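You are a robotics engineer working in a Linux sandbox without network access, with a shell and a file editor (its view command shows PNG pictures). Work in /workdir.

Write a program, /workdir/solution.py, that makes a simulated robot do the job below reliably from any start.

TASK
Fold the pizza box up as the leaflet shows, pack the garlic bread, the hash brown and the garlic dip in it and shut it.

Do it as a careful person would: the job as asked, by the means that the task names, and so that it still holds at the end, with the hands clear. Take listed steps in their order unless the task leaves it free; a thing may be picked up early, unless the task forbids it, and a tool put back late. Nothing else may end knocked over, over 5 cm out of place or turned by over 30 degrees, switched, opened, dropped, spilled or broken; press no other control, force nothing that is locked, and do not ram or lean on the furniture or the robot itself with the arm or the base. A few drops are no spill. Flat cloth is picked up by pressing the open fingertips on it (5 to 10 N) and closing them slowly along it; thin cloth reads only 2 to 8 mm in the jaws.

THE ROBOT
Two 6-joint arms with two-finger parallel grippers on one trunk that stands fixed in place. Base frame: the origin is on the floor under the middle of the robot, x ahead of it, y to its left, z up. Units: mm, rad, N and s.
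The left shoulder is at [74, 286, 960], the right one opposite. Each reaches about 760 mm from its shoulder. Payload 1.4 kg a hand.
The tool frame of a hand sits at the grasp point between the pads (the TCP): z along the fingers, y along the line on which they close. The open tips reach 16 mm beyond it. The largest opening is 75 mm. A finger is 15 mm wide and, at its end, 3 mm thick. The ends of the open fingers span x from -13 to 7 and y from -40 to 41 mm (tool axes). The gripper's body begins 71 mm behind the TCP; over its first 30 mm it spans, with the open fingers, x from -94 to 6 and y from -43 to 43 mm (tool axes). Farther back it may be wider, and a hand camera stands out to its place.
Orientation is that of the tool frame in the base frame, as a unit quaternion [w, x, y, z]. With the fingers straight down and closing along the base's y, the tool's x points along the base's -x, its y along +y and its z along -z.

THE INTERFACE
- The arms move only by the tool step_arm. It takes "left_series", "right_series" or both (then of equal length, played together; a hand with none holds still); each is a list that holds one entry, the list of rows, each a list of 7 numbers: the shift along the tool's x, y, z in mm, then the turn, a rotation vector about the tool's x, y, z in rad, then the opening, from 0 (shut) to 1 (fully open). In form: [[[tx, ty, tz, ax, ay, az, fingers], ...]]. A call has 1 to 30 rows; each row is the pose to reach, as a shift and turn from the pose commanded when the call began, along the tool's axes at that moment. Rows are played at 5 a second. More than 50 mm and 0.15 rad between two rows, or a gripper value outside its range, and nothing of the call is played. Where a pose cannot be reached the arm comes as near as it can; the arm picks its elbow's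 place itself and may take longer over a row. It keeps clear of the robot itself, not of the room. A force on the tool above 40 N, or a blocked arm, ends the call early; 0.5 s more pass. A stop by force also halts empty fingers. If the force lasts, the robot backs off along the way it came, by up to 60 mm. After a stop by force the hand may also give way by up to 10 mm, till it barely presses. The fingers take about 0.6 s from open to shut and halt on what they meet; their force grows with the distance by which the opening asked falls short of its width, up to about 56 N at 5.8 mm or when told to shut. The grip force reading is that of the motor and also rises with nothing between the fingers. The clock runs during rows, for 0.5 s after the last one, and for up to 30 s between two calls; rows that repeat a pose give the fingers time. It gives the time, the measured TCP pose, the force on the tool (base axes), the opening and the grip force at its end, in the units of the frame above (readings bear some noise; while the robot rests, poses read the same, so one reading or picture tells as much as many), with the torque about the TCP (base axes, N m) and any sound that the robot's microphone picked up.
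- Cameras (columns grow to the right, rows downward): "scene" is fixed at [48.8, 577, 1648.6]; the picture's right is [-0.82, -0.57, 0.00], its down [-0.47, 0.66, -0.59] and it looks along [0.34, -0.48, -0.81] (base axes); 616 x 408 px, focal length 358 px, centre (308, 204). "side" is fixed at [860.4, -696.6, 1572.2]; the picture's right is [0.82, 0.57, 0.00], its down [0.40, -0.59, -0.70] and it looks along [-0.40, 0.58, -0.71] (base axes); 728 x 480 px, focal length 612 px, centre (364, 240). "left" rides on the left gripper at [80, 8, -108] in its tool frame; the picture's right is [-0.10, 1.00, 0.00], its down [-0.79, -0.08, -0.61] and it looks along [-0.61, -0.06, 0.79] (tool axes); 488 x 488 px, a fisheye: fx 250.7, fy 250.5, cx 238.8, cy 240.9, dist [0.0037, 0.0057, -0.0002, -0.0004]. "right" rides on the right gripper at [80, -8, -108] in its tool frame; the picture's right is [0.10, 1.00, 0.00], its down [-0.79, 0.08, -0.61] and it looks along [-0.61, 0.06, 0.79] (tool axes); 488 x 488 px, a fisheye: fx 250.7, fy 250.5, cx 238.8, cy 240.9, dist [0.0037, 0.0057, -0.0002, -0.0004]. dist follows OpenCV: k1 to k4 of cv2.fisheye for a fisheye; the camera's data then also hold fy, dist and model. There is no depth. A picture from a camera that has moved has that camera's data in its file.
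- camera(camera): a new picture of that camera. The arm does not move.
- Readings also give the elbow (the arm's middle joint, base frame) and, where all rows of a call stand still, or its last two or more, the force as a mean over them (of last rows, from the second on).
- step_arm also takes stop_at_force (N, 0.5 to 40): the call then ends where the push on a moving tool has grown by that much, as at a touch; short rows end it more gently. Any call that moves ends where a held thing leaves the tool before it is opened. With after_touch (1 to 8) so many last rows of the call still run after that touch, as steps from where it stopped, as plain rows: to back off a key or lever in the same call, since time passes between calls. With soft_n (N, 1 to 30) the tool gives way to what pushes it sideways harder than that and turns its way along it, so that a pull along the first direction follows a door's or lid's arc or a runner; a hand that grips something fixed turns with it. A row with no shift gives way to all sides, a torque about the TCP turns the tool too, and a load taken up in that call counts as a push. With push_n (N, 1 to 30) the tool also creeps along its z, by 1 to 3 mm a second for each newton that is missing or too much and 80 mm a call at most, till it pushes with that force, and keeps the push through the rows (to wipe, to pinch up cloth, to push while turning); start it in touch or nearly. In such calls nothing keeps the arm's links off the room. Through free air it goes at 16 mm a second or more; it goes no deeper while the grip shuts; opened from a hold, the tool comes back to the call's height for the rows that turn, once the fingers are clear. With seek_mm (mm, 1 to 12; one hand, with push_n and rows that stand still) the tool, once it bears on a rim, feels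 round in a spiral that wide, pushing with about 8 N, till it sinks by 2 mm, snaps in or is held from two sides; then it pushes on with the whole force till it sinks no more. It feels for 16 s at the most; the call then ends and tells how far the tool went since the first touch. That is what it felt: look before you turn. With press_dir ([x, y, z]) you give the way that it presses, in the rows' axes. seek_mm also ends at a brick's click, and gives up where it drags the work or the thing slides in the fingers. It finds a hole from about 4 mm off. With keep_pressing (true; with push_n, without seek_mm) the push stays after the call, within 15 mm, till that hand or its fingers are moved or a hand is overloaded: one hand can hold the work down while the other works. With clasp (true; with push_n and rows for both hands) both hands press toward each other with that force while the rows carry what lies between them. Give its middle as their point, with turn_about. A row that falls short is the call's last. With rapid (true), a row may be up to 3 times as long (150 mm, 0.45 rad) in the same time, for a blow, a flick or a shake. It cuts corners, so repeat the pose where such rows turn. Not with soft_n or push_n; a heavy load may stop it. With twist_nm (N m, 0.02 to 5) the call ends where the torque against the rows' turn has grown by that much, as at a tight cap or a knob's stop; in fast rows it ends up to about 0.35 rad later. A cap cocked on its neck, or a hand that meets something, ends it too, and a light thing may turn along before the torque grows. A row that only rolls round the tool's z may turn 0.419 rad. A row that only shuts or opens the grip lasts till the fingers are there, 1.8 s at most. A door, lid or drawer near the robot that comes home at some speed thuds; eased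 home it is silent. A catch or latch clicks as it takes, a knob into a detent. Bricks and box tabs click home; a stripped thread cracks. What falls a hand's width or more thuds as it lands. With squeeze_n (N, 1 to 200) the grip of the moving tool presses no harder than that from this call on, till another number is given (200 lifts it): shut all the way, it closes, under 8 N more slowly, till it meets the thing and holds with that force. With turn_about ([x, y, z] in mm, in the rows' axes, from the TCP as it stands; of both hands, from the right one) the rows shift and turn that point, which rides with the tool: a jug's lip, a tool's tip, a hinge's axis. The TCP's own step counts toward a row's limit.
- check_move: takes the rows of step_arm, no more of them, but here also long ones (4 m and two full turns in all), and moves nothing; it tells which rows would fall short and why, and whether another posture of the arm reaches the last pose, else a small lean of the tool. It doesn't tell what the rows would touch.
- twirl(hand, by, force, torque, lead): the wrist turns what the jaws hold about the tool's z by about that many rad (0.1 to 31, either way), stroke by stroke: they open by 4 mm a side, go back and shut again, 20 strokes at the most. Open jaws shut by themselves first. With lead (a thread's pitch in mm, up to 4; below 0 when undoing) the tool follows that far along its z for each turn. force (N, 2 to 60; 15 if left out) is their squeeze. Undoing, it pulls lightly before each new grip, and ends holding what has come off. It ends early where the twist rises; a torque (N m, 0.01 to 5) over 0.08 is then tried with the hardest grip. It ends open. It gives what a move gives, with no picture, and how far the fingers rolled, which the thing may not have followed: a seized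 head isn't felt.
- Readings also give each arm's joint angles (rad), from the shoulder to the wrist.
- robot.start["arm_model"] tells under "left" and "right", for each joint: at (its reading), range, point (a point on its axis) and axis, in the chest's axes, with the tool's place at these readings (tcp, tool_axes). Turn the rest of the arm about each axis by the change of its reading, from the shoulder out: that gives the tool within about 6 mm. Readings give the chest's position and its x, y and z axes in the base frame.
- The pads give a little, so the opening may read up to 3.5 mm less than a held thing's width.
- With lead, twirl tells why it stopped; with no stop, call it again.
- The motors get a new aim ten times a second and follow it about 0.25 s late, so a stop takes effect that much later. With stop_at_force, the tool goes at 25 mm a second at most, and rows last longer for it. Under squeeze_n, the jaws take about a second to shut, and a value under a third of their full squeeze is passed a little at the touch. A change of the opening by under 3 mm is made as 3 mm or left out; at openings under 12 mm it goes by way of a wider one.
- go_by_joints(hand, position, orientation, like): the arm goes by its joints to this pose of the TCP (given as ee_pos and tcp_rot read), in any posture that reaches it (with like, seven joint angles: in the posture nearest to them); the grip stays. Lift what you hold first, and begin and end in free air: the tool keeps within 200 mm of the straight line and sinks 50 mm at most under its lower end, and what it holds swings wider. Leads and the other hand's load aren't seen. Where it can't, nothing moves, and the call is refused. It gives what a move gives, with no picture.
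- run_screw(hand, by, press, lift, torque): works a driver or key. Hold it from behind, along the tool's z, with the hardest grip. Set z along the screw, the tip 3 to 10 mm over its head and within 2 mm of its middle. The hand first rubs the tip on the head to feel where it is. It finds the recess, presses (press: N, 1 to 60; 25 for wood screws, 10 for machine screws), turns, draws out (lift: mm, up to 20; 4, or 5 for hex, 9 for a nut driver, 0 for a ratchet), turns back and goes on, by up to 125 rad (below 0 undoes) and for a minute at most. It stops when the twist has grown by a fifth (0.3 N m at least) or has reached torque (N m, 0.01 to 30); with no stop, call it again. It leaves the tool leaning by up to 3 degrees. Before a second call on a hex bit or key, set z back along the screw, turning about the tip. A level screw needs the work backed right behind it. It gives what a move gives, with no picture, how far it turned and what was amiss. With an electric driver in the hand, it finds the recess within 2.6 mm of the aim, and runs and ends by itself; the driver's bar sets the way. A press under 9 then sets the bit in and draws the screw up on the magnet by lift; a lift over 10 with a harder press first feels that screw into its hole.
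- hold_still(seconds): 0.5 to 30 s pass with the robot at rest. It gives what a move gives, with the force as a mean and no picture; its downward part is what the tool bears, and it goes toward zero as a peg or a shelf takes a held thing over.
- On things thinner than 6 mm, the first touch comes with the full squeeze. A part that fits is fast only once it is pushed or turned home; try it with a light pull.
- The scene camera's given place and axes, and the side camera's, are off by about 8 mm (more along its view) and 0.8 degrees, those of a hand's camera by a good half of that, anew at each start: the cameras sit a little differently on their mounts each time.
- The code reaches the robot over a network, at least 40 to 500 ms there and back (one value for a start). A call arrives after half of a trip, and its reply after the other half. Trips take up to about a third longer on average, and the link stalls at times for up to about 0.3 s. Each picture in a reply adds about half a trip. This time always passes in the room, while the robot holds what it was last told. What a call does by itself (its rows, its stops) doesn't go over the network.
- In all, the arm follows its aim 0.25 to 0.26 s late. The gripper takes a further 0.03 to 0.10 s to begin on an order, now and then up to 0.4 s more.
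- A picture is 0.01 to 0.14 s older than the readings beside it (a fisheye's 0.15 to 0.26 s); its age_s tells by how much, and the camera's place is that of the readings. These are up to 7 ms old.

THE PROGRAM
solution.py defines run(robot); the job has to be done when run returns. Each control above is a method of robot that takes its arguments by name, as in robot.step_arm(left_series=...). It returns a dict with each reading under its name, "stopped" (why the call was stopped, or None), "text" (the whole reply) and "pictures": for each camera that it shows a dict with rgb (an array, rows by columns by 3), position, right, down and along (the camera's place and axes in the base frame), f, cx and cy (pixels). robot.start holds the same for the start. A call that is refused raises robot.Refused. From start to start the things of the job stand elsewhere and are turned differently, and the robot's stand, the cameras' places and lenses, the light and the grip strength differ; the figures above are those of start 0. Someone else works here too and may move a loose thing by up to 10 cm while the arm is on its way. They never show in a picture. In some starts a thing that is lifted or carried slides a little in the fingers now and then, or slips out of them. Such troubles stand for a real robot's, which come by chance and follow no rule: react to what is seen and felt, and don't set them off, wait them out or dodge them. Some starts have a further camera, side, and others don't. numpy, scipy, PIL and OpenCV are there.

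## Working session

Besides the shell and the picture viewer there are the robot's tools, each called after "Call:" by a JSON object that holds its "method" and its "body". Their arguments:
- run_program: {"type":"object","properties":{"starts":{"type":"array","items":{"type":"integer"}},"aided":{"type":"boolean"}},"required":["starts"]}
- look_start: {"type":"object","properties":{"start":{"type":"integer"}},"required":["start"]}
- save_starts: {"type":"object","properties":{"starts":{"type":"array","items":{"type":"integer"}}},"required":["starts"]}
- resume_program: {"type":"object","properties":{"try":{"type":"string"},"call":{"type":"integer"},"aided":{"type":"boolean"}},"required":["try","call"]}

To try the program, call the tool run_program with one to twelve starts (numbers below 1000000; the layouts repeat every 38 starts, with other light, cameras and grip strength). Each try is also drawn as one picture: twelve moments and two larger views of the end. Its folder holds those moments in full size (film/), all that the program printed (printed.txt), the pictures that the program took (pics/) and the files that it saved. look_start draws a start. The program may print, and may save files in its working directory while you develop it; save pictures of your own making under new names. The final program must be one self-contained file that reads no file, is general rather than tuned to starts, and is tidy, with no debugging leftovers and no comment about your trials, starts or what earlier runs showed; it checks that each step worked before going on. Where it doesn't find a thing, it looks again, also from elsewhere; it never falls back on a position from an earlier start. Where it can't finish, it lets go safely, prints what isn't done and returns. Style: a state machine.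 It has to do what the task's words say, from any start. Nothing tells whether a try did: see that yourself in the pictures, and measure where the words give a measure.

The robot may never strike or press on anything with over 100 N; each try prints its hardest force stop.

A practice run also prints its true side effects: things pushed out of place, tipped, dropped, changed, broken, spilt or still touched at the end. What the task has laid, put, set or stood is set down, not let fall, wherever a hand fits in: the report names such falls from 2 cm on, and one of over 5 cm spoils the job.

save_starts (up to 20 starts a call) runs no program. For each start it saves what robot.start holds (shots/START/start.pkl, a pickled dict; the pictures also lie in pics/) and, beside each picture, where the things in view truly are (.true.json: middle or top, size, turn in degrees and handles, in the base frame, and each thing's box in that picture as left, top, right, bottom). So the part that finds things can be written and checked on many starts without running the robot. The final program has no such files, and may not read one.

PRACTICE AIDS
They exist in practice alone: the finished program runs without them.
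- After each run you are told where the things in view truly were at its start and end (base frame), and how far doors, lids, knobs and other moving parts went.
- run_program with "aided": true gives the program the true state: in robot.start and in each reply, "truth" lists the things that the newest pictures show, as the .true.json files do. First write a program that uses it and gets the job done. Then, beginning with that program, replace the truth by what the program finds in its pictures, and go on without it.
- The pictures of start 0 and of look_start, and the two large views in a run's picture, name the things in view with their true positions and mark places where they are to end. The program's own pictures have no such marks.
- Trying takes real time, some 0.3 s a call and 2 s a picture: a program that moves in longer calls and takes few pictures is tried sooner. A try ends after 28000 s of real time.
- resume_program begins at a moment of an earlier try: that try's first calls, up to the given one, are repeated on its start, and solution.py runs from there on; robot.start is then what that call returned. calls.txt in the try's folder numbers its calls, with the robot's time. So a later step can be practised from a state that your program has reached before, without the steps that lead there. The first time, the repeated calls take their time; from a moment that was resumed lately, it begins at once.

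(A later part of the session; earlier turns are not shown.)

```bash
cd /workdir && cat src/k_*.py
```

```text
# --------------------------------------------------------------------------
# The tray.  Flat card cannot be pinched off the table, so each side is begun at its front ear.
# --------------------------------------------------------------------------

class LiftEar(Step):
    """One fingertip stands on the side wall, the other takes the ear's free edge, and the hand rolls."""

    options = choices(flip=EITHER_WAY, lean={0: 0, 12: 6, 22: 9})
    LENGTH, TOP = 162.7 - EAR_V, 42
    INSET = WIDEST - 6 - LENGTH

    def __init__(self, hands, end):
        super().__init__(hands)
        self.side, self.ear, self.sign = 'side' + end, 'front ear' + end, SIGNS[end]
        self.touching, self.spot = (self.ear,), (self.sign * 120, -EAR_V, 0)
        self.station = at(400 if end == '-' else 385, 330)

    def done(self):
        return self.angle(self.ear) > 11 or self.angle(self.side) > 22

    def stop(self, box, flip, lean, roll, between, lift=0, press=0, inset=INSET, **more):
        """Rolled round the standing fingertip, with `between` mm from pad to pad.  It leans toward the floor."""
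        tip = TIP + flip * between / 2 * Y + (0 if lean == 0 else 4 if flip * self.sign > 0 else -10) * X
        axes = turn(-X, roll) @ turn(Y, -self.sign * lean) @ tool_axes(-Z, -flip * X)
        return Stop(box @ at_tip([self.sign * 122.5, inset - EAR_V, CARD + lift], axes, tip),
                    push=-press * Z, tip=tip, **more)

    def moments(self, place, flip, lean):
        box = placed(place)
        return [self.moment(self.stop(box, flip, lean, roll, 72, lift).tool, 70, box, bears=apply(box, self.spot))
                for roll, lift in ((self.TOP + 2, 0), (20, 0), (-4, 0), (0, 60))]

    def act(self, flip, lean):
        hands, hand, span = self.hands, self.hand, self.INSET + self.LENGTH - 1
        self.approach(self.stop(self.belief.box(), flip, lean, 0, OPEN, 60).tool, OPEN)
        self.begin({self.ear: 18.0})
        stop = partial(self.stop, self.belief.box(), flip, lean)
        hands.trace(hand, [stop(-3.5, span + 7, 9), stop(-3.5, span + 7, 5), stop(-3.5, span + 7, 0, 2, rows=2),
                           stop(-3.5, span, 0, 2, opening=span * JAW, rows=2), stop(-3.5, span, 0, 15, rows=2),
                           stop(-3.5, span, 0, 15, opening=0, rows=3)], squeeze_n=8)
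        hands.expect_width(hand, 55, 74, 'ear')
        spans = ((roll, self.INSET * cosd(roll) + math.sqrt(self.LENGTH ** 2 - (self.INSET * sind(roll) + 2) ** 2))
                 for roll in (0, 4, 8, *np.linspace(14, self.TOP, 5), self.TOP))
        hands.trace(hand, [stop(roll, span, 0, 15) for roll, span in spans], squeeze_n=8, gripping=False)
        hands.trace(hand, [stop(self.TOP, WIDEST, 3, opening=OPEN, rows=2),
                           stop(0.7 * self.TOP, WIDEST, 12, inset=self.INSET + 5),
                           *[stop(0, WIDEST, 55, inset=self.INSET + 10)] * 2], gripping=False)
        self.review(self.belief.place(), 4.0, [self.before])


def slides(usual, *others):
    """Ways in which the box may slide while a crease is bent, to keep the hand within its reach."""
    return {usual: 0, **{other: 1 + np.linalg.norm(np.subtract(other, usual)) / 40 for other in others}}


class StartSide(Bend):
    """The raised ear is taken by its two edges, and lifts the side wall with it."""

    opening, leaving, squeeze, widths, press = 66, 66, 45, (36, 47), 5

    def __init__(self, hands, end):
        super().__init__(hands)
        self.panel, self.ear, self.sign = 'side' + end, 'front ear' + end, SIGNS[end]
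        self.touching, self.spot = (self.panel, self.ear, 'back ear' + end), (self.sign * 110, -60, 0)
        self.station = at(400, 330) if end == '-' else at(370, 310)
        slide = slides((-60, 0), (-30, 0), (0, 0)) if end == '-' else slides((10, 0), (40, 0), (70, 0))
        self.options = choices(flip=EITHER_WAY, top={64: 0, 60: 3, 56: 7, 52: 13}, slide=slide)

    def done(self):
        return self.angle(self.panel) > 22

    def course(self, place, flip, top, slide):
        grip = at_tip([self.sign * 126.5, -EAR_V - 33 * cosd(self.angle(self.ear)), 5.5], tool_axes(-Z, flip * Y))
        end = place if self.sign < 0 else place - at(min(40, place[0] - self.room.edge - 55))
        return grip, [self.scene(place, {}), self.scene(place + at(*slide), {self.panel: top}),
                      self.scene(end, {self.panel: KEEPS * top})]

    def take(self, entry, first):
        self.hands.trace(self.hand, [Stop(backed(entry, 15)), Stop(entry, rows=2), Stop(entry, 0)], squeeze_n=self.squeeze)

    def leave(self, tool):
        return leave(tool, self.leaving, 20)[:3] + [Stop(raised(backed(tool, 40), 30))] * 2

    def outcome(self, keys):
        return {self.panel: 0.54 * keys[1].folds[self.panel]}

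    def recover(self):
        super().recover()
        self.belief.expect_folds({self.ear: min(self.angle(self.ear), 8.0)})


class FoldSide(Bend):
    """The slanting side wall is pinched by its faces.  The far one must stand by itself; the near one is held later."""

    opening, leaving, hover, lift = 56, 56, 55, 4

    def __init__(self, hands, end):
        super().__init__(hands)
        self.panel, self.sign = 'side' + end, SIGNS[end]
        self.ears = 'front ear' + end, 'back ear' + end
        self.touching = self.panel, *self.ears, 'front ear-', 'front ear+', 'side-', 'side+'
        self.spot = self.sign * 80, -40, 0
        ahead = {32: 0, 36: 1, 40: 2, 44: 4, 48: 7}
        if end == '+':
            self.station, self.setting, self.enough = at(335, 300), 12, 83
            self.options = choices(flip=EITHER_WAY, ahead=ahead, top={153: 0, 150: 4},
                                   slide=slides((80, 30), (110, 30), (50, 30), (50, 0)))
        else:
            self.station, self.setting, self.enough = at(415, 300), 6, 72
            self.options = choices(flip=EITHER_WAY, ahead=ahead, top={136: 0, 132: 3},
                                   slide=slides((-55, 0), (-85, 0), (-25, 0)))

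    def done(self):
        return self.angle(self.panel) > self.enough

    def course(self, place, flip, ahead, top, slide):
        now, far = self.angle(self.panel), place + at(*slide)
        end = far - at(0, slide[1]) if self.sign > 0 else place + at(-25, -45, -4)
        return (pinch((self.sign * (SIDE_U + 35), -70), (-self.sign, 0), flip),
                [self.scene(place, {self.panel: min(now + ahead, max(now, 80))}), self.scene(far, {self.panel: top}),
                 self.scene(end, {self.panel: 100 if self.sign > 0 else 80})])

    def entry(self, place, grip, first):
        """The hand stands steeper than the wall, with its outer fingertip just over the table."""
        steep, now = first.folds[self.panel], self.angle(self.panel)
        if now > 55:
            return super().entry(place, grip, first)
        tool = backed(self.tool(first, grip), -35)
        outward = tool[:3, 1] * np.sign(self.sign * tool[:3, 1] @ placed(place)[:3, 0])
        far = WALL * sind(steep - now) + CARD / 2 + 6
        height = max(10, ((far + 2) * cosd(steep) + 2) / sind(steep))
        return pose(outward * (far - finger_offset(self.opening))) @ backed(tool, height)

    def take(self, entry, first):
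        trace = partial(self.hands.trace, self.hand, gripping=False)
        trace([Stop(backed(entry, 15)), Stop(entry, rows=2), Stop(entry, 30, rows=2), Stop(entry, 0)], squeeze_n=14)
        trace([Stop(first, rows=3), Stop(first, rows=2)], squeeze_n=25)
        trace([Stop(first, rows=3)], squeeze_n=200)

    def outcome(self, keys):
        top = keys[1].folds[self.panel]
        ears = {ear: -21.0 if top > 140 else min(self.angle(ear), 8.0) for ear in self.ears}
        return {self.panel: 0.585 * top, **ears}


class FoldEar(Bend):
    """An ear of an upright side is pinched from above and turned in, while the side is pressed on the table."""

    press = 8

    def __init__(self, hands, name):
        super().__init__(hands)
        self.panel, self.side, self.sign = name, 'side' + name[-1], SIGNS[name[-1]]
        self.way = -1 if name.startswith('front') else 1
        self.touching, self.spot = (name, self.side), (self.sign * 70, self.way * 90, 0)
        self.station = at(390, 255, -4)
        top, self.setting, self.enough = (150, 8, 77) if self.way < 0 else (140, 4, 70)
        self.options = choices(flip=EITHER_WAY, top={top: 0, top - 6: 4})

    def done(self):
        return self.angle(self.panel) > self.enough

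    def bearing(self, box):
        return apply(box, [self.sign * SIDE_U, -self.way * 10, 0])

    def course(self, place, flip, top):
        side = np.clip(self.angle(self.side), 84, 92)
        steps = (side, max(self.angle(self.panel), 8)), (88, top), (side, KEEPS * top)
        return (pinch((self.sign * 128, self.way * (EAR_V + 45)), (-self.sign, 0), flip),
                [self.scene(place, {self.side: wall, self.panel: ear}) for wall, ear in steps])

    def outcome(self, keys):
        return {self.panel: 0.578 * keys[1].folds[self.panel]}


class RaiseFront(Bend):
    """The left hand lifts the blank by its near side, so that the right can pinch the front wall's faces."""

    hand, panel, station, touching, spot = 'right', 'front', at(385, 245, -8), FRONT_PARTS, (0, -130, 0)
    opening, hover, press, setting = 66, 80, 2, 2.5
    options = choices(flip=EITHER_WAY, wall_flip=EITHER_WAY, u={-45: 0, -65: 2})
    WALL_GRIP = 45, 22

    def done(self):
        return self.angle('front') > 32 or self.angle('top') > 35

    @staticmethod
    def lifted(place, degrees):
        return place_of(placed(place) @ about([WING_EDGE_U, 0, 0], turn(Y, degrees)))

    def course(self, place, flip, wall_flip, u):
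        steps = (self.lifted(place, 17), 18), (place, 42), (place, 84), (place, KEEPS * 84)
        return pinch((u, FRONT_V - 38), (0, 1), flip), [self.scene(where, {'front': angle}) for where, angle in steps]

    def entry(self, place, grip, first):
        return pose(-12 * self.box(first)[:3, 2]) @ self.tool(first, grip)

    def leave(self, tool):
        return leave(tool, self.leaving, 90)

    def moments(self, place, **option):
        grip = wall_grip(84, *self.WALL_GRIP, option['wall_flip'])
        return super().moments(place, **option) + [
            self.moment(backed(box @ grip, back), 36, box, hand='left', touching=('side-',))
            for box in (placed(place), placed(self.lifted(place, 17))) for back in (0, 60)]

    def grasp(self, **option):
        hands = self.hands
        hands.park('right')
        wall = take_wall(self, *self.WALL_GRIP, option['wall_flip'])
        for near in (False, True):
            place = self.belief.place()
            grip, keys = self.course(place, **option)
            entry, tool = self.entry(place, grip, keys[0]), self.tool(keys[0], grip)
            if not near:
                hands.travel('right', raised(backed(entry, self.hover), 40), self.opening)
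                hands.look('right')
        hands.trace('left', [Stop(placed(self.lifted(place, degrees)) @ wall) for degrees in (3, 6, 9, 12, 15, 17, 17)])
        hands.trace('right', [Stop(backed(entry, self.hover)), Stop(backed(entry, 6), pace=20), Stop(backed(entry, 6))])
        hands.trace('right', [Stop(blend(entry, tool, 0.5), 45), Stop(tool, 22), Stop(tool, 12), Stop(tool, 0)], squeeze_n=200)
        if not ONE_CARD[0] < hands.width('right') < ONE_CARD[1]:
            hands.let_go('right')
            hands.trace('left', [Stop(placed(place) @ wall, rows=5)])
            raise Failed('the right hand has missed the front wall')
        held = self.box(keys[0]) @ wall
        hands.trace('left', leave(held)[1:3] + [Stop(pose([0, 80, 40]) @ backed(held, 60))])
        return grip, keys

    def outcome(self, keys):
        return {'front': 42.0}


class CreaseRim(Bend):
    """Bends the first crease of the narrow wall top; the fingertips end just short of it."""

    hand, panel, station, touching, spot = 'right', 'top', at(385, 245, -8), FRONT_PARTS, (0, -130, 0)
    opening, leaving, hover, press = 30, 30, 62, 2
    DEPTH, TOP = 0.5, 100
    options = choices(flip=EITHER_WAY, u={-45: 0, -65: 2},
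                      slide=slides((-25, -65, -6), (0, -65, -6), (-25, -100, -6), (0, -100, -14), (0, -30, -6)))

    def done(self):
        return self.angle('top') > 38

    def course(self, place, flip, u, slide):
        front, far = self.angle('front'), place + at(*slide)
        return (pinch((u, TOP_V + self.DEPTH), (0, 1), flip),
                [self.scene(place, {}), self.scene(mix(place, far, 0.75), {'front': 14, 'top': 72}),
                 self.scene(far, {'front': 14, 'top': self.TOP}), self.scene(far, {'front': (front + 14) / 2, 'top': 55})])

    def outcome(self, keys):
        return {'front': 22.0, 'top': 53.0, 'inner': self.angle('inner')}


class RollFront(Step):
    """The left hand holds the near side upright.  One finger of the right raises the front wall and rolls the
    inner wall over the ears; then the jaws squeeze all three, and stroke the tabs down into their slots."""

    hand, station, touching, spot = 'right', at(362, 185, -14), FRONT_PARTS, (0, -100, 0)
    options = choices(flip={-1: 0, 1: 3}, wall_flip={-1: 0, 1: 3}, v={55: 0, 72: 1})
    #        the hand's lean, the inner wall's fold, how far down it the finger is, the opening, the force
    ROLLING = [(40, 0, 33, 53, 4), (34, 8, 33, 48, 8), (28, 17, 33, 44, 11), (22, 27, 33, 39, 11),
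               (16, 37, 33, 35, 10), (10, 47, 33, 30, 9), (5, 57, 33, 25, 8), (0, 65, 33, 20, 7), (0, 65, 33, 20, 7)]
    TRAY = {'front': 89.5, 'top': 81.0, 'inner': 99.0, 'side-': 89.5, 'side+': 89.5, 'front ear-': 90.0, 'front ear+': 90.0}

    def done(self):
        return self.angle('front') > 82 and self.angle('inner') > 75

    @staticmethod
    def finger(box, flip, front, top, lean, inner, along, opening, force):
        """The upper fingertip on the outside of the inner wall."""
        wall = box @ panel_pose('inner', {'front': front, 'top': top, 'inner': inner})
        axes = box[:3, :3] @ tool_axes([0, sind(lean), -cosd(lean)], flip * X)
        tip = TIP - flip * finger_offset(opening) * Y
        return Stop(at_tip(apply(wall, [-15, INNER_V - along, 0]), axes, tip), opening, force * wall[:3, 2], tip)

    def stops(self, box, flip):
        finger = partial(self.finger, box, flip)
        front, top, inner = (self.angle(name) for name in ('front', 'top', 'inner'))
        rising = [finger(mix(front, 90, k), mix(top, 88, k * k), 50 - 10 * k, inner, 28 + 5 * k, 58 - 5 * k, 4 * k)
                  for k in np.linspace(0, 1, 9)]
        rolling = [finger(90, 90, lean, max(fold, inner), *more) for lean, fold, *more in self.ROLLING]
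        return rising, rolling, finger(90, 90, 0, 90, 31, 9.4, 0).tool

    def moments(self, place, flip, wall_flip, v):
        box, bears = placed(place), apply(placed(place), [-SIDE_U, v, 0])
        rising, rolling, shut = self.stops(box, flip)
        tools = backed(rising[0].tool, 40), rising[0].tool, rising[-1].tool, rolling[-1].tool, raised(shut, 60)
        return ([self.moment(tool, 40, box) for tool in tools] + [self.moment(shut, 10, box)] +
                [self.moment(backed(box @ wall_grip(angle, v, 24, wall_flip), back), 30, box, None, bears, 'left', ('side-',))
                 for angle, back in ((84, 0), (84, 60), (91, 0))])

    def act(self, flip, wall_flip, v):
        hands = self.hands
        hands.park('right')
        take_wall(self, v, 24, wall_flip)
        holding = self.belief.box() @ wall_grip(91, v, 24, wall_flip)
        hands.trace('left', [Stop(holding, rows=3), Stop(holding, push=-8 * Z, rows=3)])
        self.begin(self.TRAY)
        self.belief.expect_folds({'side-': 91.0}, 2.0)
        self.approach(backed(self.stops(self.belief.box(), flip)[0][0].tool, 40), 58)
        rising, rolling, shut = self.stops(self.belief.box(), flip)
        trace, clicks = partial(hands.trace, 'right', gripping=False), hands.clicks
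        trace([Stop(rising[0].tool, pace=25), *rising[1:], rolling[0]], squeeze_n=200)
        trace(rolling[1:])
        for squeeze in (9, 9, 13, 13):
            trace([Stop(shut, min(hands.width('right') + 5, 22), rows=2), Stop(shut, 0, rows=5)], squeeze_n=200)
            if hands.width('right') < ROLLED[1]:
                trace([Stop(shut, rows=2), Stop(raised(shut, -10), push=-1.6 * squeeze * Z, pace=4)], squeeze_n=squeeze)
            if hands.clicks > clicks:
                break
        hands.expect_width('right', *ROLLED, 'rolled front wall')
        eased = raised(hands.tool('right'), 1)
        trace([Stop(eased, rows=2), Stop(eased), Stop(eased, 24, rows=3), Stop(raised(shut, 25)), Stop(raised(shut, 60))])
        hands.trace('left', leave(holding, distance=70))
        self.review(self.belief.place(), 1.5, [{'front': 51.0, 'top': 53.0, 'inner': 60.0}])


class PressRim(Step):
    """Presses the rim level with the open fingertips, which sinks the tabs home."""

    station, touching, spot = at(370, 185, -15), FRONT_PARTS, (0, -100, 0)
    options = choices(flip=EITHER_WAY, tilt={8: 0, 3: 2})

    def done(self):
        return self.angle('top') > 86

    @staticmethod
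    def tool(box, flip, tilt):
        return box @ at_tip(RIM + Y, tool_axes([0, -sind(tilt), -cosd(tilt)], flip * Y), TIP - 4 * X)

    def moments(self, place, **option):
        box = placed(place)
        return [self.moment(raised(self.tool(box, **option), lift), OPEN, box, bears=apply(box, RIM)) for lift in (0, 60)]

    def act(self, **option):
        self.approach(raised(self.tool(self.belief.box(), **option), 60), OPEN)
        self.begin({'top': 92.0, 'inner': 88.0})
        tool = self.tool(self.belief.box(), **option)
        self.hands.trace('left', [Stop(raised(tool, 6), pace=20), Stop(tool, push=-5 * Z, rows=2),
                                  Stop(tool, push=-30 * Z, rows=5)])
        self.hands.wait(3)
        self.hands.trace('left', [Stop(tool, rows=2), Stop(raised(tool, 60)), Stop(raised(tool, 60))])
        self.review(self.belief.place(), 1.5)
```

```bash
cd /workdir && cat src/l_*.py src/m_*.py
```

```text
# --------------------------------------------------------------------------
# The lid, the food, and shutting the box
# --------------------------------------------------------------------------

class RaiseBack(Bend):
    """The tray is tipped over onto its back wall while the lid lies on the table, which leaves the lid raised."""

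    panel, lying, station, touching, spot = 'floor', 'back', at(370, 185, -15), tuple(PANELS), (0, 150, 0)
    opening, widths, press = 36, ROLLED, 2
    options = choices(top={88: 0, 84: 2, 80: 4, 72: 8}, u={50: 0, 0: 1}, lean={25: 0, 12: 1},
                      slide=slides((30, -215, 15), (30, -165, 15), (60, -215, 15), (0, -215, 15), (60, -165, 25)))

    def done(self):
        return self.angle('back') > 15

    def course(self, place, top, u, lean, slide):
        flat = self.scene(place, {'back': 0.0})
        return (at_tip([u, -103.2, 23], tool_axes([sind(lean), 0, -cosd(lean)], -X)),
                [flat, self.scene(place + at(*slide), {'back': top}), flat])

    def outcome(self, keys):
        return {'back': 0.32 * keys[1].folds['back'], 'lid': 7.0, 'back ear-': 83.0, 'back ear+': 83.0}


class FoldWing(Bend):
    """The left hand holds the box with its lid toward the right hand, which turns a wing up from the lid's end."""

    hand, touching = 'right', ('back', 'lid', 'flap', 'wing-', 'wing+')
    opening, leaving, hover, setting = 50, 24, 75, 10
    options = choices(top={157: 0, 153: 4}, slant={10: 0, 20: 2})

    def __init__(self, hands, end):
        super().__init__(hands)
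        self.panel, self.sign = 'wing' + end, SIGNS[end]
        self.spot = self.sign * 60, 280, 60
        self.station = at(400, 215, -213, 20) if end == '-' else at(415, 215, -197, 20)

    def done(self):
        return self.angle(self.panel) > 84

    def run(self):
        if self.hands.grip is None:
            raise Failed('the box is not held')
        super().run()

    def course(self, place, top, slant):
        grip = pinch((self.sign * (WING_U + 27), 331), (-self.sign * sind(slant), -cosd(slant)), -self.sign)
        return grip, [self.scene(place, {self.panel: angle}) for angle in (self.angle(self.panel), top, 0.6 * top)]

    def outcome(self, keys):
        return {self.panel: 0.586 * keys[1].folds[self.panel], 'lid': self.angle('lid') + 1}


class FoldFlap(Bend):
    """The flap is left a little short of square, so that it will wedge against the front wall."""

    panel, station, touching, spot = 'flap', at(365, 145, -15), FoldWing.touching, (0, 320, 100)
    opening, leaving, setting = 56, 40, 6
    options = choices(slant={50: 0, 70: 0, 90: 0}, u={0: 0, -40: 1}, flip=EITHER_WAY, first={20: 0, 0: 0},
                      lower={0: 0, 8: 2, 16: 5})

    def done(self):
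        return self.angle('flap') > 68 or self.angle('back') + self.angle('lid') > 164

    def course(self, place, slant, u, flip, first, lower):
        back = self.angle('back')
        steps = (back, max(first, self.angle('flap'))), (back - lower, 132), (back, KEEPS * 132)
        return (pinch((u, FLAP_V + 16), (cosd(slant), -sind(slant)), flip),
                [self.scene(place, {'back': wall, 'flap': flap}) for wall, flap in steps])

    def outcome(self, keys):
        return {'flap': 78.0, 'back': self.angle('back'), 'lid': self.angle('lid')}


class Shut(Step):
    """The left hand pushes the lid over.  The right holds the rim at a slant, so that the flap slides in on its finger."""

    station, touching, spot = at(365, 145, -15), tuple(PANELS), (0, -40, 50)
    options = choices(flip={-1: 0, 1: 3}, lean={24: 0, 12: 1, 0: 2})
    #          the lid's fold, how far from its crease it is pushed, the fingers' slope
    LOWERING = [(22, 162, 48), (30, 153, 50), (38, 144, 52), (46, 135, 54), (54, 126, 56), (62, 118, 58), (70, 110, 60)]
    SHUT = {'back': 88.0, 'lid': 93.0, 'flap': 86.0, 'back ear-': 89.0, 'back ear+': 89.0}
    SPRUNG = [dict(zip(('back', 'lid', 'flap'), folds))
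              for folds in ((52.0, 54.0, 62.0), (70.0, 57.0, 62.0), (88.0, 60.0, 62.0), (88.0, 80.0, 88.0))]

    def done(self):
        return self.angle('back') + self.angle('lid') > 175

    def ajar(self):
        return self.angle('back') + self.angle('lid') > 164

    @staticmethod
    def pusher(box, lean, back, lid, far, slope, force=2.0):
        """The shut fingers on the outside of the lid."""
        panel = box @ panel_pose('lid', {'back': back, 'lid': lid})
        axes = box[:3, :3] @ tool_axes(turn(Y, -lean) @ [0, -cosd(slope), -sind(slope)], -X)
        off, rest = max(0, slope - back - lid + 9), FLAP_V - LID_V - far + 1.5
        tip = apply(panel, [-35, LID_V + far + rest * (1 - cosd(off)), -2.5 - rest * sind(off)])
        return Stop(at_tip(tip, axes), 0, force * panel[:3, 2])

    @staticmethod
    def guide(box, flip):
        return box @ at_tip([0, -101.3, 41.3], tool_axes([0, sind(30), -cosd(30)], flip * X))

    def course(self):
        back, lid = self.angle('back'), self.angle('lid')
        rising = [(mix(back, 88, k), mix(lid, max(lid, 16), k), 186 - 16 * k, 68 - 20 * k) for k in np.linspace(0, 1, 7)]
        return rising + rising[-1:] + [(90, *stage) for stage in self.LOWERING if stage[0] > lid]

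    def moments(self, place, flip, lean):
        box = placed(place)
        moments = [self.moment(self.pusher(box, lean, *stage).tool, 0, box, self.folds({'back': stage[0], 'lid': stage[1]}))
                   for stage in self.course()[::2] + [(90, 90, 106, 60)]]
        if self.ajar():
            return moments[-1:]
        return moments + [self.moment(pose(25 * box[:3, 1]) @ moments[0].tool, 0, box)] + [
            self.moment(backed(self.guide(box, flip), back), 36, box, None, apply(box, RIM), 'right', FRONT_PARTS)
            for back in (0, 60, 100)]

    def lower(self, flip, lean):
        """Brings the lid down till the flap is behind the front wall."""
        hands, right = self.hands, partial(self.hands.trace, 'right', gripping=False)
        self.approach(backed(self.guide(self.belief.box(), flip), 60), 36, 'right')
        box = self.belief.box()
        guide = self.guide(box, flip)
        right([Stop(guide, pace=20), Stop(guide), Stop(guide, 24, rows=2), Stop(guide, 0)], squeeze_n=14)
        hands.expect_width('right', 10.5, 21, 'rim')
        right([Stop(guide, push=1.5 * box[:3, 1] - 7 * Z, rows=3)])
        stages = self.course() + [(90, lid, 106, 60, 3) for lid in (73, 76, 78, 80, 82, 84, 84, 84)]
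        stops = [self.pusher(box, lean, *stage) for stage in stages]
        hands.travel('left', pose(25 * box[:3, 1]) @ stops[0].tool, 0)
        self.begin(self.SHUT)
        hands.trace('left', stops, gripping=False)
        loose = pose(-2 * box[:3, 1]) @ hands.tool('right')
        right([Stop(loose, rows=2), Stop(loose, hands.width('right') + 7, rows=2), Stop(backed(loose, 25), rows=2),
               Stop(backed(loose, 100), 36)])

    def act(self, flip, lean):
        hands, ajar = self.hands, self.ajar()
        hands.park('left')
        if ajar:
            self.approach(raised(self.pusher(self.belief.box(), lean, 90, 90, 106, 60).tool, 70), 0)
            self.begin(self.SHUT)
        else:
            self.lower(flip, lean)
        stops = [self.pusher(self.belief.box(), lean, 90, lid, 106, 60, force)
                 for lid, force in ((87, 4), (90, 5), (90, 10), (90, 10))]
        hands.trace('left', stops, gripping=False)
        hands.wait(20 if ajar else 6)
        hands.trace('left', [Stop(raised(stops[-1].tool, 25), rows=2), Stop(raised(stops[-1].tool, 90))], gripping=False)
        hands.park('left')
        self.review(self.belief.place(), 5.0, self.SPRUNG, 'scene' if ajar else 'right')
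        if not self.done():
            raise Failed('the lid has not stayed shut')

    def recover(self):
        for hand in HANDS[::-1]:
            self.hands.let_go(hand)
        self.hands.park(*HANDS)
        self.review(self.belief.place(), 6.0, self.SPRUNG if self.after else (), 'scene')


class Align(Shut):
    """Brings the empty box to where it can be shut."""

    ready = False

    def done(self):
        return self.ready

    def act(self, **option):
        self.ready = True


class Pack(Step):
    """Sets a food down at its slot in the box."""

    hand, attempts = 'right', 5

    def __init__(self, hands, name):
        super().__init__(hands)
        self.name, self.food = name, FOODS[name]
        if self.food.length > self.food.width:
            spins = {whole + off: abs(off) / 3 for off in (0, -14, 14, -27, 27) for whole in (0, 180)}
            turns = {90: 0, 75: 1, 105: 1, 60: 3}
        else:
            spins, turns = dict.fromkeys(range(0, 360, 20), 0), {90: 0, 70: 0, 110: 0, 50: 0.5, 30: 1}
        self.options = choices(spin=spins, tilt={22: 0, 12: 1, 30: 1, 0: 2, 38: 2}, cant={0: 0, -9: 4, 9: 4},
                               shift={0: 0, -18: 3} if self.food.length > 90 else {0: 0}, laid=turns)

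    def done(self):
        return self.name in self.room.packed

    def obstacles(self):
        cloud = self.room.without(self.name)
        packed = [food_cloud(FOODS[name], self.belief.box() @ where) for name, where in self.room.packed.items()]
        return np.vstack([cloud[cloud[:, 2] > BOARD_TOP + 4], *packed])

    def tools(self, box, spin, tilt, cant, shift, laid):
        """The tool where it takes the food and where it sets it down, and the food's pose there."""
        low = 4 + 4 * sind(tilt) + 25 * abs(sind(cant))
        grip = at_tip([shift + (7 - low / 2) * sind(tilt) / cosd(tilt), 0, low],
                      turn(X, cant) @ turn(Y, -tilt) @ tool_axes(-Z, -X))
        slot, spun = box @ pose([*self.food.slot, CARD], turn(Z, laid)), pose(axes=turn(Z, spin))
        return self.room.foods[self.name] @ spun @ grip, slot @ grip, slot @ inverse(spun)

    def moments(self, place, **option):
        box = placed(place)
        take, put, _ = self.tools(box, **option)
        return [self.moment(raised(tool, lift), width, box)
                for tool, width in ((take, 70), (put, self.food.width + 12)) for lift in (0, 67)]

    def run(self):
        if self.name not in self.room.foods:
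            locate_foods(self.hands, [self.name])
        if not self.done():
            super().run()

    def spy(self, expected):
        """Looks whether the food is where it is expected; it is forgotten unless it is seen.

        The hand's camera looks at a slant, so it tells little of how far off the food is.
        """
        view = self.hands.view(self.hands.picture('right'))
        found = sight_food(self.hands, view, self.name, expected[:2, 3], 36)
        if found is None:
            raise Moved(f'the {self.name} is not where it was')
        sight, shift = unit((found - view[1])[:3, 3] * [1, 1, 0]), (found - expected)[:3, 3]
        turned = (heading(found) - heading(expected) + 90) % 180 - 90 if self.food.length > self.food.width else 0
        if np.linalg.norm(shift) > 18 or abs(turned) > 12:
            raise Moved(f'the {self.name} has moved')
        where = pose(found[:3, 3] - 0.65 * (shift @ sight) * sight, turn(Z, heading(expected) + turned))
        self.room.note_food(self.name, where, self.belief.box())

    def act(self, **option):
        hands, width = self.hands, self.food.width
        hands.travel('right', raised(self.tools(self.belief.box(), **option)[0], 60))
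        self.spy(self.room.foods[self.name])
        take, put, _ = self.tools(self.belief.box(), **option)
        hands.trace('right', [Stop(take, pace=20), Stop(take), Stop(take, width + 12), Stop(take, 0)], squeeze_n=5)
        self.holds()
        hands.trace('right', [Stop(raised(take, 56), pace=20), Stop(raised(put, 63), pace=30, swing=True), Stop(raised(put, 63))])
        self.holds()
        if not hands.look('right'):
            hands.look('scene')
        _, put, laid = self.tools(self.belief.box(), **option)
        hands.trace('right', [Stop(raised(put, 63)), Stop(raised(put, 2), pace=20), Stop(raised(put, 2)),
                              Stop(raised(put, 2), width + 12, rows=2), Stop(raised(put, 65), pace=25),
                              Stop(raised(put, 65), OPEN, rows=2)])
        self.spy(laid)

    def holds(self):
        self.hands.expect_width('right', self.food.width - 16, self.food.width + 14, self.name)

    def recover(self):
        self.room.note_food(self.name)
        super().recover()


# --------------------------------------------------------------------------
# The survey, and the job as a state machine
# --------------------------------------------------------------------------

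def sight_food(hands, view, name, middle, reach):
    """Looks for a food in one view: in the box, on the board or on the table.  Notes and gives its pose, or None."""
    room, box, foot = hands.room, hands.belief.box(), BOARD_TOP
    for _ in range(2):
        where, score = find_food(view, FOODS[name], foot, middle, reach)
        middle, reach = where[:2, 3], 24
        if (np.abs(apply(inverse(box), where[:3, 3])[:2]) < 100).all():
            foot = TABLE + CARD
        elif room.board is not None and (np.abs(apply(inverse(room.board), where[:3, 3])) > BOARD.max(0))[:2].any():
            foot = TABLE
    where = where if score > 0.58 else None
    room.note_food(name, where, box)
    return where


def locate_foods(hands, names):
    """Looks from above with the right hand, then with the fixed cameras, till all these foods are seen."""
    def views():
        for y in (-250, -120, -380, hands.belief.place()[1]):
            yield from map(hands.view, hands.tour('right', np.array([420, y, TABLE]), [(250, 0, 22, 0)]))
        hands.park('right')
        yield from (hands.view(hands.picture(camera)) for camera in hands.fixed)

    hands.park('left')
    for view in views():
        names = [name for name in names if sight_food(hands, view, name, (480, -130), 380) is None]
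        if not names:
            return
    raise Failed(f'the {" and the ".join(names)} cannot be found')


class Survey(Step):
    """Finds the blank and what stands round it, and measures the arms and cameras against the blank."""

    attempts, finished = 3, False

    def done(self):
        return self.finished

    def find_blank(self, pictures):
        found = [find_box(self.hands.view(picture), {}, at(420, 150), (200, 250, 60)) for picture in pictures]
        place, score = max(found, key=lambda result: result[1])
        self.belief.expect_box(place, 15)
        return score > 0.5

    def measure(self, hand, spot):
        """Gives the pictures that were taken on the way."""
        pictures, seen = [], 0
        for picture in self.hands.tour(hand, apply(self.belief.box(), spot)):
            if hand not in self.hands.mounted:
                self.hands.fit_mount(picture)
            seen += self.hands.recognise(picture)
            pictures.append(picture)
        if seen < 2:
            raise Failed(f'the {hand} hand does not see the blank')
        return pictures

    def run(self):
        hands, room = self.hands, self.room
        pictures = [hands.picture(camera) for camera in (*HANDS, *hands.fixed)]
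        for picture in pictures[:2]:
            hands.fit_mount(picture)
        if not self.find_blank(pictures):
            hands.park(*HANDS)
            if not self.find_blank([hands.picture(camera) for camera in ('left', *hands.fixed)]):
                raise Failed('the blank cannot be found')
        pictures = pictures[:1] + self.measure('left', (0, 0, 0))
        ahead = [*hands.tour('left', np.array([330, 250, TABLE]), [(260, 0, 65, 0)])]
        hands.park(*HANDS)
        fixed = [picture for picture in map(hands.picture, hands.fixed) if hands.recognise(picture) or True]
        place, score = find_leaflet([hands.view(picture) for picture in ahead + fixed])
        room.leaflet = placed(at(*place)) if score > 0.45 else None
        pictures += fixed + [hands.picture(hand) for hand in HANDS]
        room.edge = find_table_edge([hands.view(picture) for picture in pictures], self.belief.place()[0] - 120)[0]
        room.update()
        self.measure('right', (-20, -170, 0))
        locate_foods(hands, list(FOODS))
        spots = np.array([where[:2, 3] for where in room.foods.values()])
        row = np.linalg.svd(spots - spots.mean(0))[2][0]
        room.board = placed(at(*spots.mean(0), math.degrees(math.atan2(row[1], row[0]))))
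        room.update()
        self.finished = True

    def recover(self):
        self.hands.park(*HANDS)


class Job:
    """The state machine.  A state is left for the next once its step is seen to be done; where the step fails,
    the hands are freed and the machine goes on from the state that is named for that, or from the same."""

    def __init__(self, robot):
        self.robot, self.hands = robot, Hands(robot)
        table = [
            # state, its step, and the state after a failure
            ('survey', Survey),
            ('lift the near ear', partial(LiftEar, end='-')),
            ('start the near side', partial(StartSide, end='-'), 'lift the near ear'),
            ('lift the far ear', partial(LiftEar, end='+')),
            ('start the far side', partial(StartSide, end='+'), 'lift the far ear'),
            ('fold the far side', partial(FoldSide, end='+'), 'lift the far ear'),
            ('fold the near side', partial(FoldSide, end='-'), 'lift the near ear'),
            ('fold the far front ear', partial(FoldEar, name='front ear+')),
            ('fold the near front ear', partial(FoldEar, name='front ear-')),
            ('fold the far back ear', partial(FoldEar, name='back ear+')),
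            ('fold the near back ear', partial(FoldEar, name='back ear-')),
            ('raise the front wall', RaiseFront),
            ('crease the rim', CreaseRim, 'raise the front wall'),
            ('roll the front wall over', RollFront, 'fold the far side'),
            ('press the tabs home', PressRim, 'roll the front wall over'),
            ('raise the back wall', RaiseBack),
            ('take the box up', TakeBox),
            ('fold the first wing', partial(FoldWing, end='-'), 'take the box up'),
            ('fold the second wing', partial(FoldWing, end='+'), 'take the box up'),
            ('put the box down', PutBox),
            ('fold the flap', FoldFlap),
            ('set the box ready', Align),
            *((f'pack the {name}', partial(Pack, name=name)) for name in FOODS),
            ('shut the lid', Shut, 'fold the flap'),
        ]
        self.states = [state for state, *_ in table]
        self.steps = {state: step(self.hands) for state, step, *_ in table}
        self.after_success = dict(zip(self.states, self.states[1:] + [None]))
        self.after_failure = {state: (*back, state)[0] for state, _, *back in table}
        self.attempts = Counter()

    def advance(self, state):
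        """Works at a state once, and gives the next."""
        step = self.steps[state]
        if step.done():
            return self.after_success[state]
        if self.attempts[state] >= step.attempts:
            raise Failed(f'cannot {state}')
        try:
            self.attempts[state] += 1
            step.run()
        except Moved as trouble:
            print(f'{state}: {trouble}')
            self.attempts[state] -= 0.7
        except (Failed, self.robot.Refused) as trouble:
            print(f'{state}: {trouble}')
            step.recover()
            return self.after_failure[state]
        return state

    def run(self):
        state = self.states[0]
        try:
            while state is not None:
                state = self.advance(state)
            print('The box is folded, packed and shut.')
        except (Failed, self.robot.Refused) as trouble:
            print(f'Giving up: {trouble}.  Not done: ' + ', '.join(self.states[self.states.index(state):]) + '.')
        self.withdraw()

    def withdraw(self):
        hands = self.hands
        with contextlib.suppress(Failed, self.robot.Refused):
            if hands.grip is not None:
                self.steps['put the box down'].act()
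        for hand in HANDS[::-1]:
            with contextlib.suppress(Failed, self.robot.Refused):
                hands.park(hand)


def run(robot):
    Job(robot).run()
```

```bash
cd /workdir && cat dev/food.py dev/mk dev/rig.py dev/lg; ls runs | tail -12
```

```text
exec(open('/workdir/dev/lib.py').read())
r,s=sys.argv[1].split('_'); a,b=int(sys.argv[2]),int(sys.argv[3])
D=pickle.load(open((glob.glob(f'/workdir/runs/{r}_start{s}/log.pkl') or glob.glob(f'/workdir/runs/{r}*/log.pkl'))[0],'rb'))
ch={k:Chain(D['model'][k],np.array([0,0,960.])) for k in HANDS}; B=Belief(ch)
for e in D['log']:
    if a<=e['n']<=b and e['name']=='step_arm' and e['state'].startswith('pack') and 'right_series' in e['kw']:
        L=[l for l in D['looks'] if l['n']>e['n']]; B.state=L[0]['state'].copy(); R=e['reply']; h='right'; f=e['true'][e['state'][9:]]
        t=B.truly(h,np.array(R[h+'_joint angles'])[JOINTS])@read_pose(R,h); F=pose(f['centre'],turn(Z,f['yaw']))
        print(e['n'],e['state'][9:],f['centre'],f['yaw'],f.get('tilt'),'tip',apply(t,TIP),'in food',apply(inverse(F)@t,TIP),'w%.1f'%R[h+'_gripper_width'],np.array(R[h+'_force']))
#!/bin/bash
# dev/mk final | dev/mk [-s "stop state"] [-v] [run call]
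cd /workdir
if [ "$1" = final ]; then cat src/*.py > solution.py; exit; fi
cat src/*.py dev/rig.py > solution.py
while true; do case "$1" in
 -s) echo "STOP_AT='$2'" >> solution.py; shift 2;;
 -v) echo "VERBOSE=True" >> solution.py; shift;;
 -x) cat "$2" >> solution.py; shift 2;;
 *) break;; esac; done
if [ -n "$1" ]; then python3 - "$1" "$2" >> solution.py <<'P'
import sys,pickle,base64,zlib,glob
D=pickle.load(open(glob.glob(f'/workdir/runs/{sys.argv[1]}*/log.pkl')[0],'rb')); n=int(sys.argv[2])
print('RESUME=',(n,base64.b64encode(zlib.compress(D['snaps'][n]))))
P
fi


# ---------------- dev rig: only logs; the job does not use the truth ----------------
import pickle,os,time,zlib,base64,traceback
np.set_printoptions(suppress=True,precision=1,linewidth=200)
TN={'left side':'side-','right side':'side+','left front ear':'front ear-','right front ear':'front ear+','left back ear':'back ear-','right back ear':'back ear+','front wall':'front','wall top':'top','inner wall':'inner','back wall':'back','lid':'lid','lid flap':'flap','left lid wing':'wing-','right lid wing':'wing+'}
SHORT=lambda k:k.replace('front ear','fe').replace('back ear','be').replace('side','s').replace('wing','w')
class Spy:
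    def __init__(s,robot):
        s.r=robot; s.start=robot.start; s.Refused=robot.Refused; s.log=[]; s.truth={}; s.note(robot.start); s.n=0; s.job=None; s.snaps={}; s.lines=[]; s.looks=[]; s.t=robot.start.get('t',0); s.state=''; s.depth=0; s.aim={}
    def off(s,hand): return apply(inverse(s.aim[hand])@s.job.hands.tool(hand),TIP)-TIP
    def say(s,*a): s.lines.append(' '.join(map(str,a))); open('log.txt','a').write(s.lines[-1]+'\n')
    def snap(s,state):
        h=s.job.hands; d={k:v for k,v in vars(h).items() if k not in('robot','belief','chains','reply','room')}
        s.snaps[s.n]=pickle.dumps(dict(hands=d,belief={k:v for k,v in vars(h.belief).items() if k!='chains'},room={k:getattr(h.room,k) for k in('edge','leaflet','board','foods','packed')},reply={k:v for k,v in h.reply.items() if k not in('pictures','truth')},truth=s.truth,model=s.model,state=state,attempts=dict(s.job.attempts)))
    def note(s,r):
        s.fresh=set()
        for t in r.get('truth') or []: s.truth[t['name']]=t; s.fresh.add(t['name'])
    def __getattr__(s,name):
        def call(**kw):
            r=getattr(s.r,name)(**kw); s.note(r); s.n+=1; s.t=r.get('t',s.t)
            e=dict(n=s.n,name=name,kw=kw,reply={k:v for k,v in r.items() if k not in('pictures','truth')},true=dict(s.truth),state=s.state)
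            for l in r['text'].split('\n'):
                if any(w in l for w in('click','thud','crack','heard','leant')): s.say('   SOUND @%d'%s.n,l[:100])
            if name=='step_arm':
                h='left' if 'left_series' in kw else 'right'; F=np.array(r[h+'_force'])
                if VERBOSE or np.linalg.norm(F)>30: s.say('     @%d %s %d rows w%.1f F'%(s.n,h,len(kw[h+'_series'][0]),r[h+'_gripper_width']),F,s.show())
            s.log.append(e); return r
        return call
    def folds(s): return {v:s.truth['pizza box '+k]['now'] for k,v in TN.items() if 'pizza box '+k in s.truth}
    def place(s): t=s.truth.get('pizza box'); return np.array([*t['centre'][:2],(t['yaw']+270)%360-270,t['tilt']]) if t else np.zeros(4)
    def show(s,names=None): return ' '.join(f'{SHORT(k)}={v:.0f}' for k,v in s.folds().items() if (k in names if names is not None else abs(v)>=2))+' box %.0f %.0f %.0f %.0f'%tuple(s.place())
    def save(s): pickle.dump(dict(log=s.log,snaps=s.snaps,model=s.model,looks=s.looks),open('log.pkl','wb'))
VERBOSE=False; STOP_AT=None
def instrument(spy):
    def wrap(cls,name):
        def deco(f): old=getattr(cls,name); setattr(cls,name,lambda self,*a,**k:f(old,self,*a,**k))
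        return deco
    @wrap(Hands,'recognise')
    def _(old,h,picture,guesses=()):
        b=h.belief; fits=[]; fit0=Belief.fit; prior=dict(state=b.state.copy(),cov=b.covariance.astype(np.float32),folds=dict(b.folds),doubts=dict(b.doubts))
        Belief.fit=lambda *a:(fits.append(fit0(*a)),fits[-1])[1]
        try: ok=old(h,picture,guesses)
        finally: Belief.fit=fit0
        f=max(fits,key=lambda f:f.score); T=spy.folds(); e=b.place()[:3]-spy.place()[:3]
        spy.looks.append(dict(n=spy.n,camera=picture.camera,angles=picture.angles,usable=np.packbits(picture.usable),guesses=list(guesses),ok=ok,share=f.share,count=f.count,true=T,place=spy.place(),held=h.grip is not None,after=dict(b.folds),err=e,**prior))
        off=' '.join('%s %.0f/%.0f'%(SHORT(k),b.folds[k],T[k]) for k in T if abs(b.folds[k]-T[k])>5)
        spy.say('   look @%d %s %s %.2f %d%s'%(spy.n,picture.camera,'ok' if ok else 'NO',f.share,f.count,' wide' if len(fits)>1+len(guesses) else ''),*((e,off) if T else ())); return ok
    @wrap(Step,'choose')
    def _(old,step,moving=None):
        spy.depth+=1; t=time.time()
        try: c=old(step,moving)
        finally: spy.depth-=1
        if not spy.depth:
            m=c and step.hands.margin(step.moments(step.belief.place() if c[1] is None else c[1],**c[0]),-99,step.obstacles())
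            spy.say('   plan',type(step).__name__,*((*c[0].values(),'' if c[1] is None else 'at %s'%c[1][:4],'m%.0f'%m) if c else ('NONE',)),'%.0fs'%(time.time()-t) if time.time()-t>3 else '')
        return c
    @wrap(Body,'trace')
    def _(old,b,hand,stops,**k): spy.aim[hand]=stops[-1].tool; return old(b,hand,stops,**k)
    @wrap(Body,'expect_width')
    def _(old,b,hand,low,high,what): spy.say('   width %s %.1f'%(what,b.width(hand)),b.load(hand)[:3],'off',spy.off(hand),spy.show()); return old(b,hand,low,high,what)
    for cls in (Step,Survey):
        @wrap(cls,'recover')
        def _(old,step): spy.say('   FAIL',sys.exc_info()[1],'|',spy.show()); return old(step)
    @wrap(Job,'advance')
    def _(old,job,state):
        if job.steps[state].done():
            if state=='survey':
                r=job.hands.room; spy.say('   room',r.edge,None if r.leaflet is None else place_of(r.leaflet)[:3],place_of(r.board)[:3],*[(r.foods[k][:2,3]-spy.truth[k]['centre'][:2]) for k in r.foods if k in spy.truth])
            return old(job,state)
        spy.snap(state); spy.state=state
        if state==STOP_AT: raise Failed('dev stop')
        spy.say(f'== {state} #{job.attempts[state]+1:.0f} @{spy.n} t={spy.t:.0f}'); after=old(job,state); spy.say('   ->',spy.show()); spy.save(); return after
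import sys
def run(robot):
    spy=Spy(robot); instrument(spy)
    if 'RESUME' in globals():
        d=pickle.loads(zlib.decompress(base64.b64decode(RESUME[1]))); spy.n=RESUME[0]; spy.truth={**d['truth'],**spy.truth}; spy.model=d['model']
        def init(h,robot):
            vars(h).update(d['hands']); h.robot=robot; h.reply=d['reply']; h.chains={k:Chain(spy.model[k],np.array([0,0,960.])) for k in HANDS}
            h.belief=Belief(h.chains); vars(h.belief).update(d['belief']); h.room=Room(); vars(h.room).update(d['room']); h.room.update()
        Hands.__init__=init; job=Job(spy); job.attempts.update({k:v for k,v in d['attempts'].items() if k!=d['state']}); job.steps['survey'].finished=True
        first=job.advance; job.states=job.states[job.states.index(d['state']):]
    else: spy.model=robot.start['arm_model']; job=Job(spy)
    spy.job=job
    try:
        job.run(); job.hands.picture('scene'); spy.say('END t=%.0f'%spy.t,spy.show(),*[apply(inverse(placed(at(*spy.place()[:3]))),spy.truth[k]['centre']) for k in FOODS if k in spy.truth])
    except Exception: spy.say('CRASH',traceback.format_exc()); print('CRASH')
    finally: spy.save()
#!/usr/bin/env python3
# dev/lg run_start [from [to]] : log without plain looks;  run_start like 062_3
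import sys,re
r,s=sys.argv[1].split('_'); a=sys.argv[2] if len(sys.argv)>2 else 'survey'; b=sys.argv[3] if len(sys.argv)>3 else 'zzz'
import glob
f=(glob.glob(f'/workdir/runs/{r}_start{s}/log.txt') or glob.glob(f'/workdir/runs/{r}_start{s}_*/log.txt') or glob.glob(f'/workdir/runs/{r}*/log.txt'))[0]
on=a=='-';last=''
for l in open(f):
    if l.startswith('== '+a): on=True
    if l.startswith('== '+b) and on: break
    if not on: continue
    m=re.match(r'   look @\d+ \w+ ok [\d.]+ \d+ \[.*\] ?(.*)$',l)
    if m and (not m.group(1).strip() or m.group(1)==last): continue
    if m: last=m.group(1)
    if 'plan Drag' in l and 'NONE' not in l: continue
    l=l.replace('(the readings are from after the stop); the commanded pose is now the measured one','').replace('the force on the tool passed its limit','force')
    print(l.rstrip()[:200])
063_start8
064_start3
065_start0
065_start24
065_start35
065_start8
066_start35
067_start15
067_start9
068_start22
069_start41
069_start61
```

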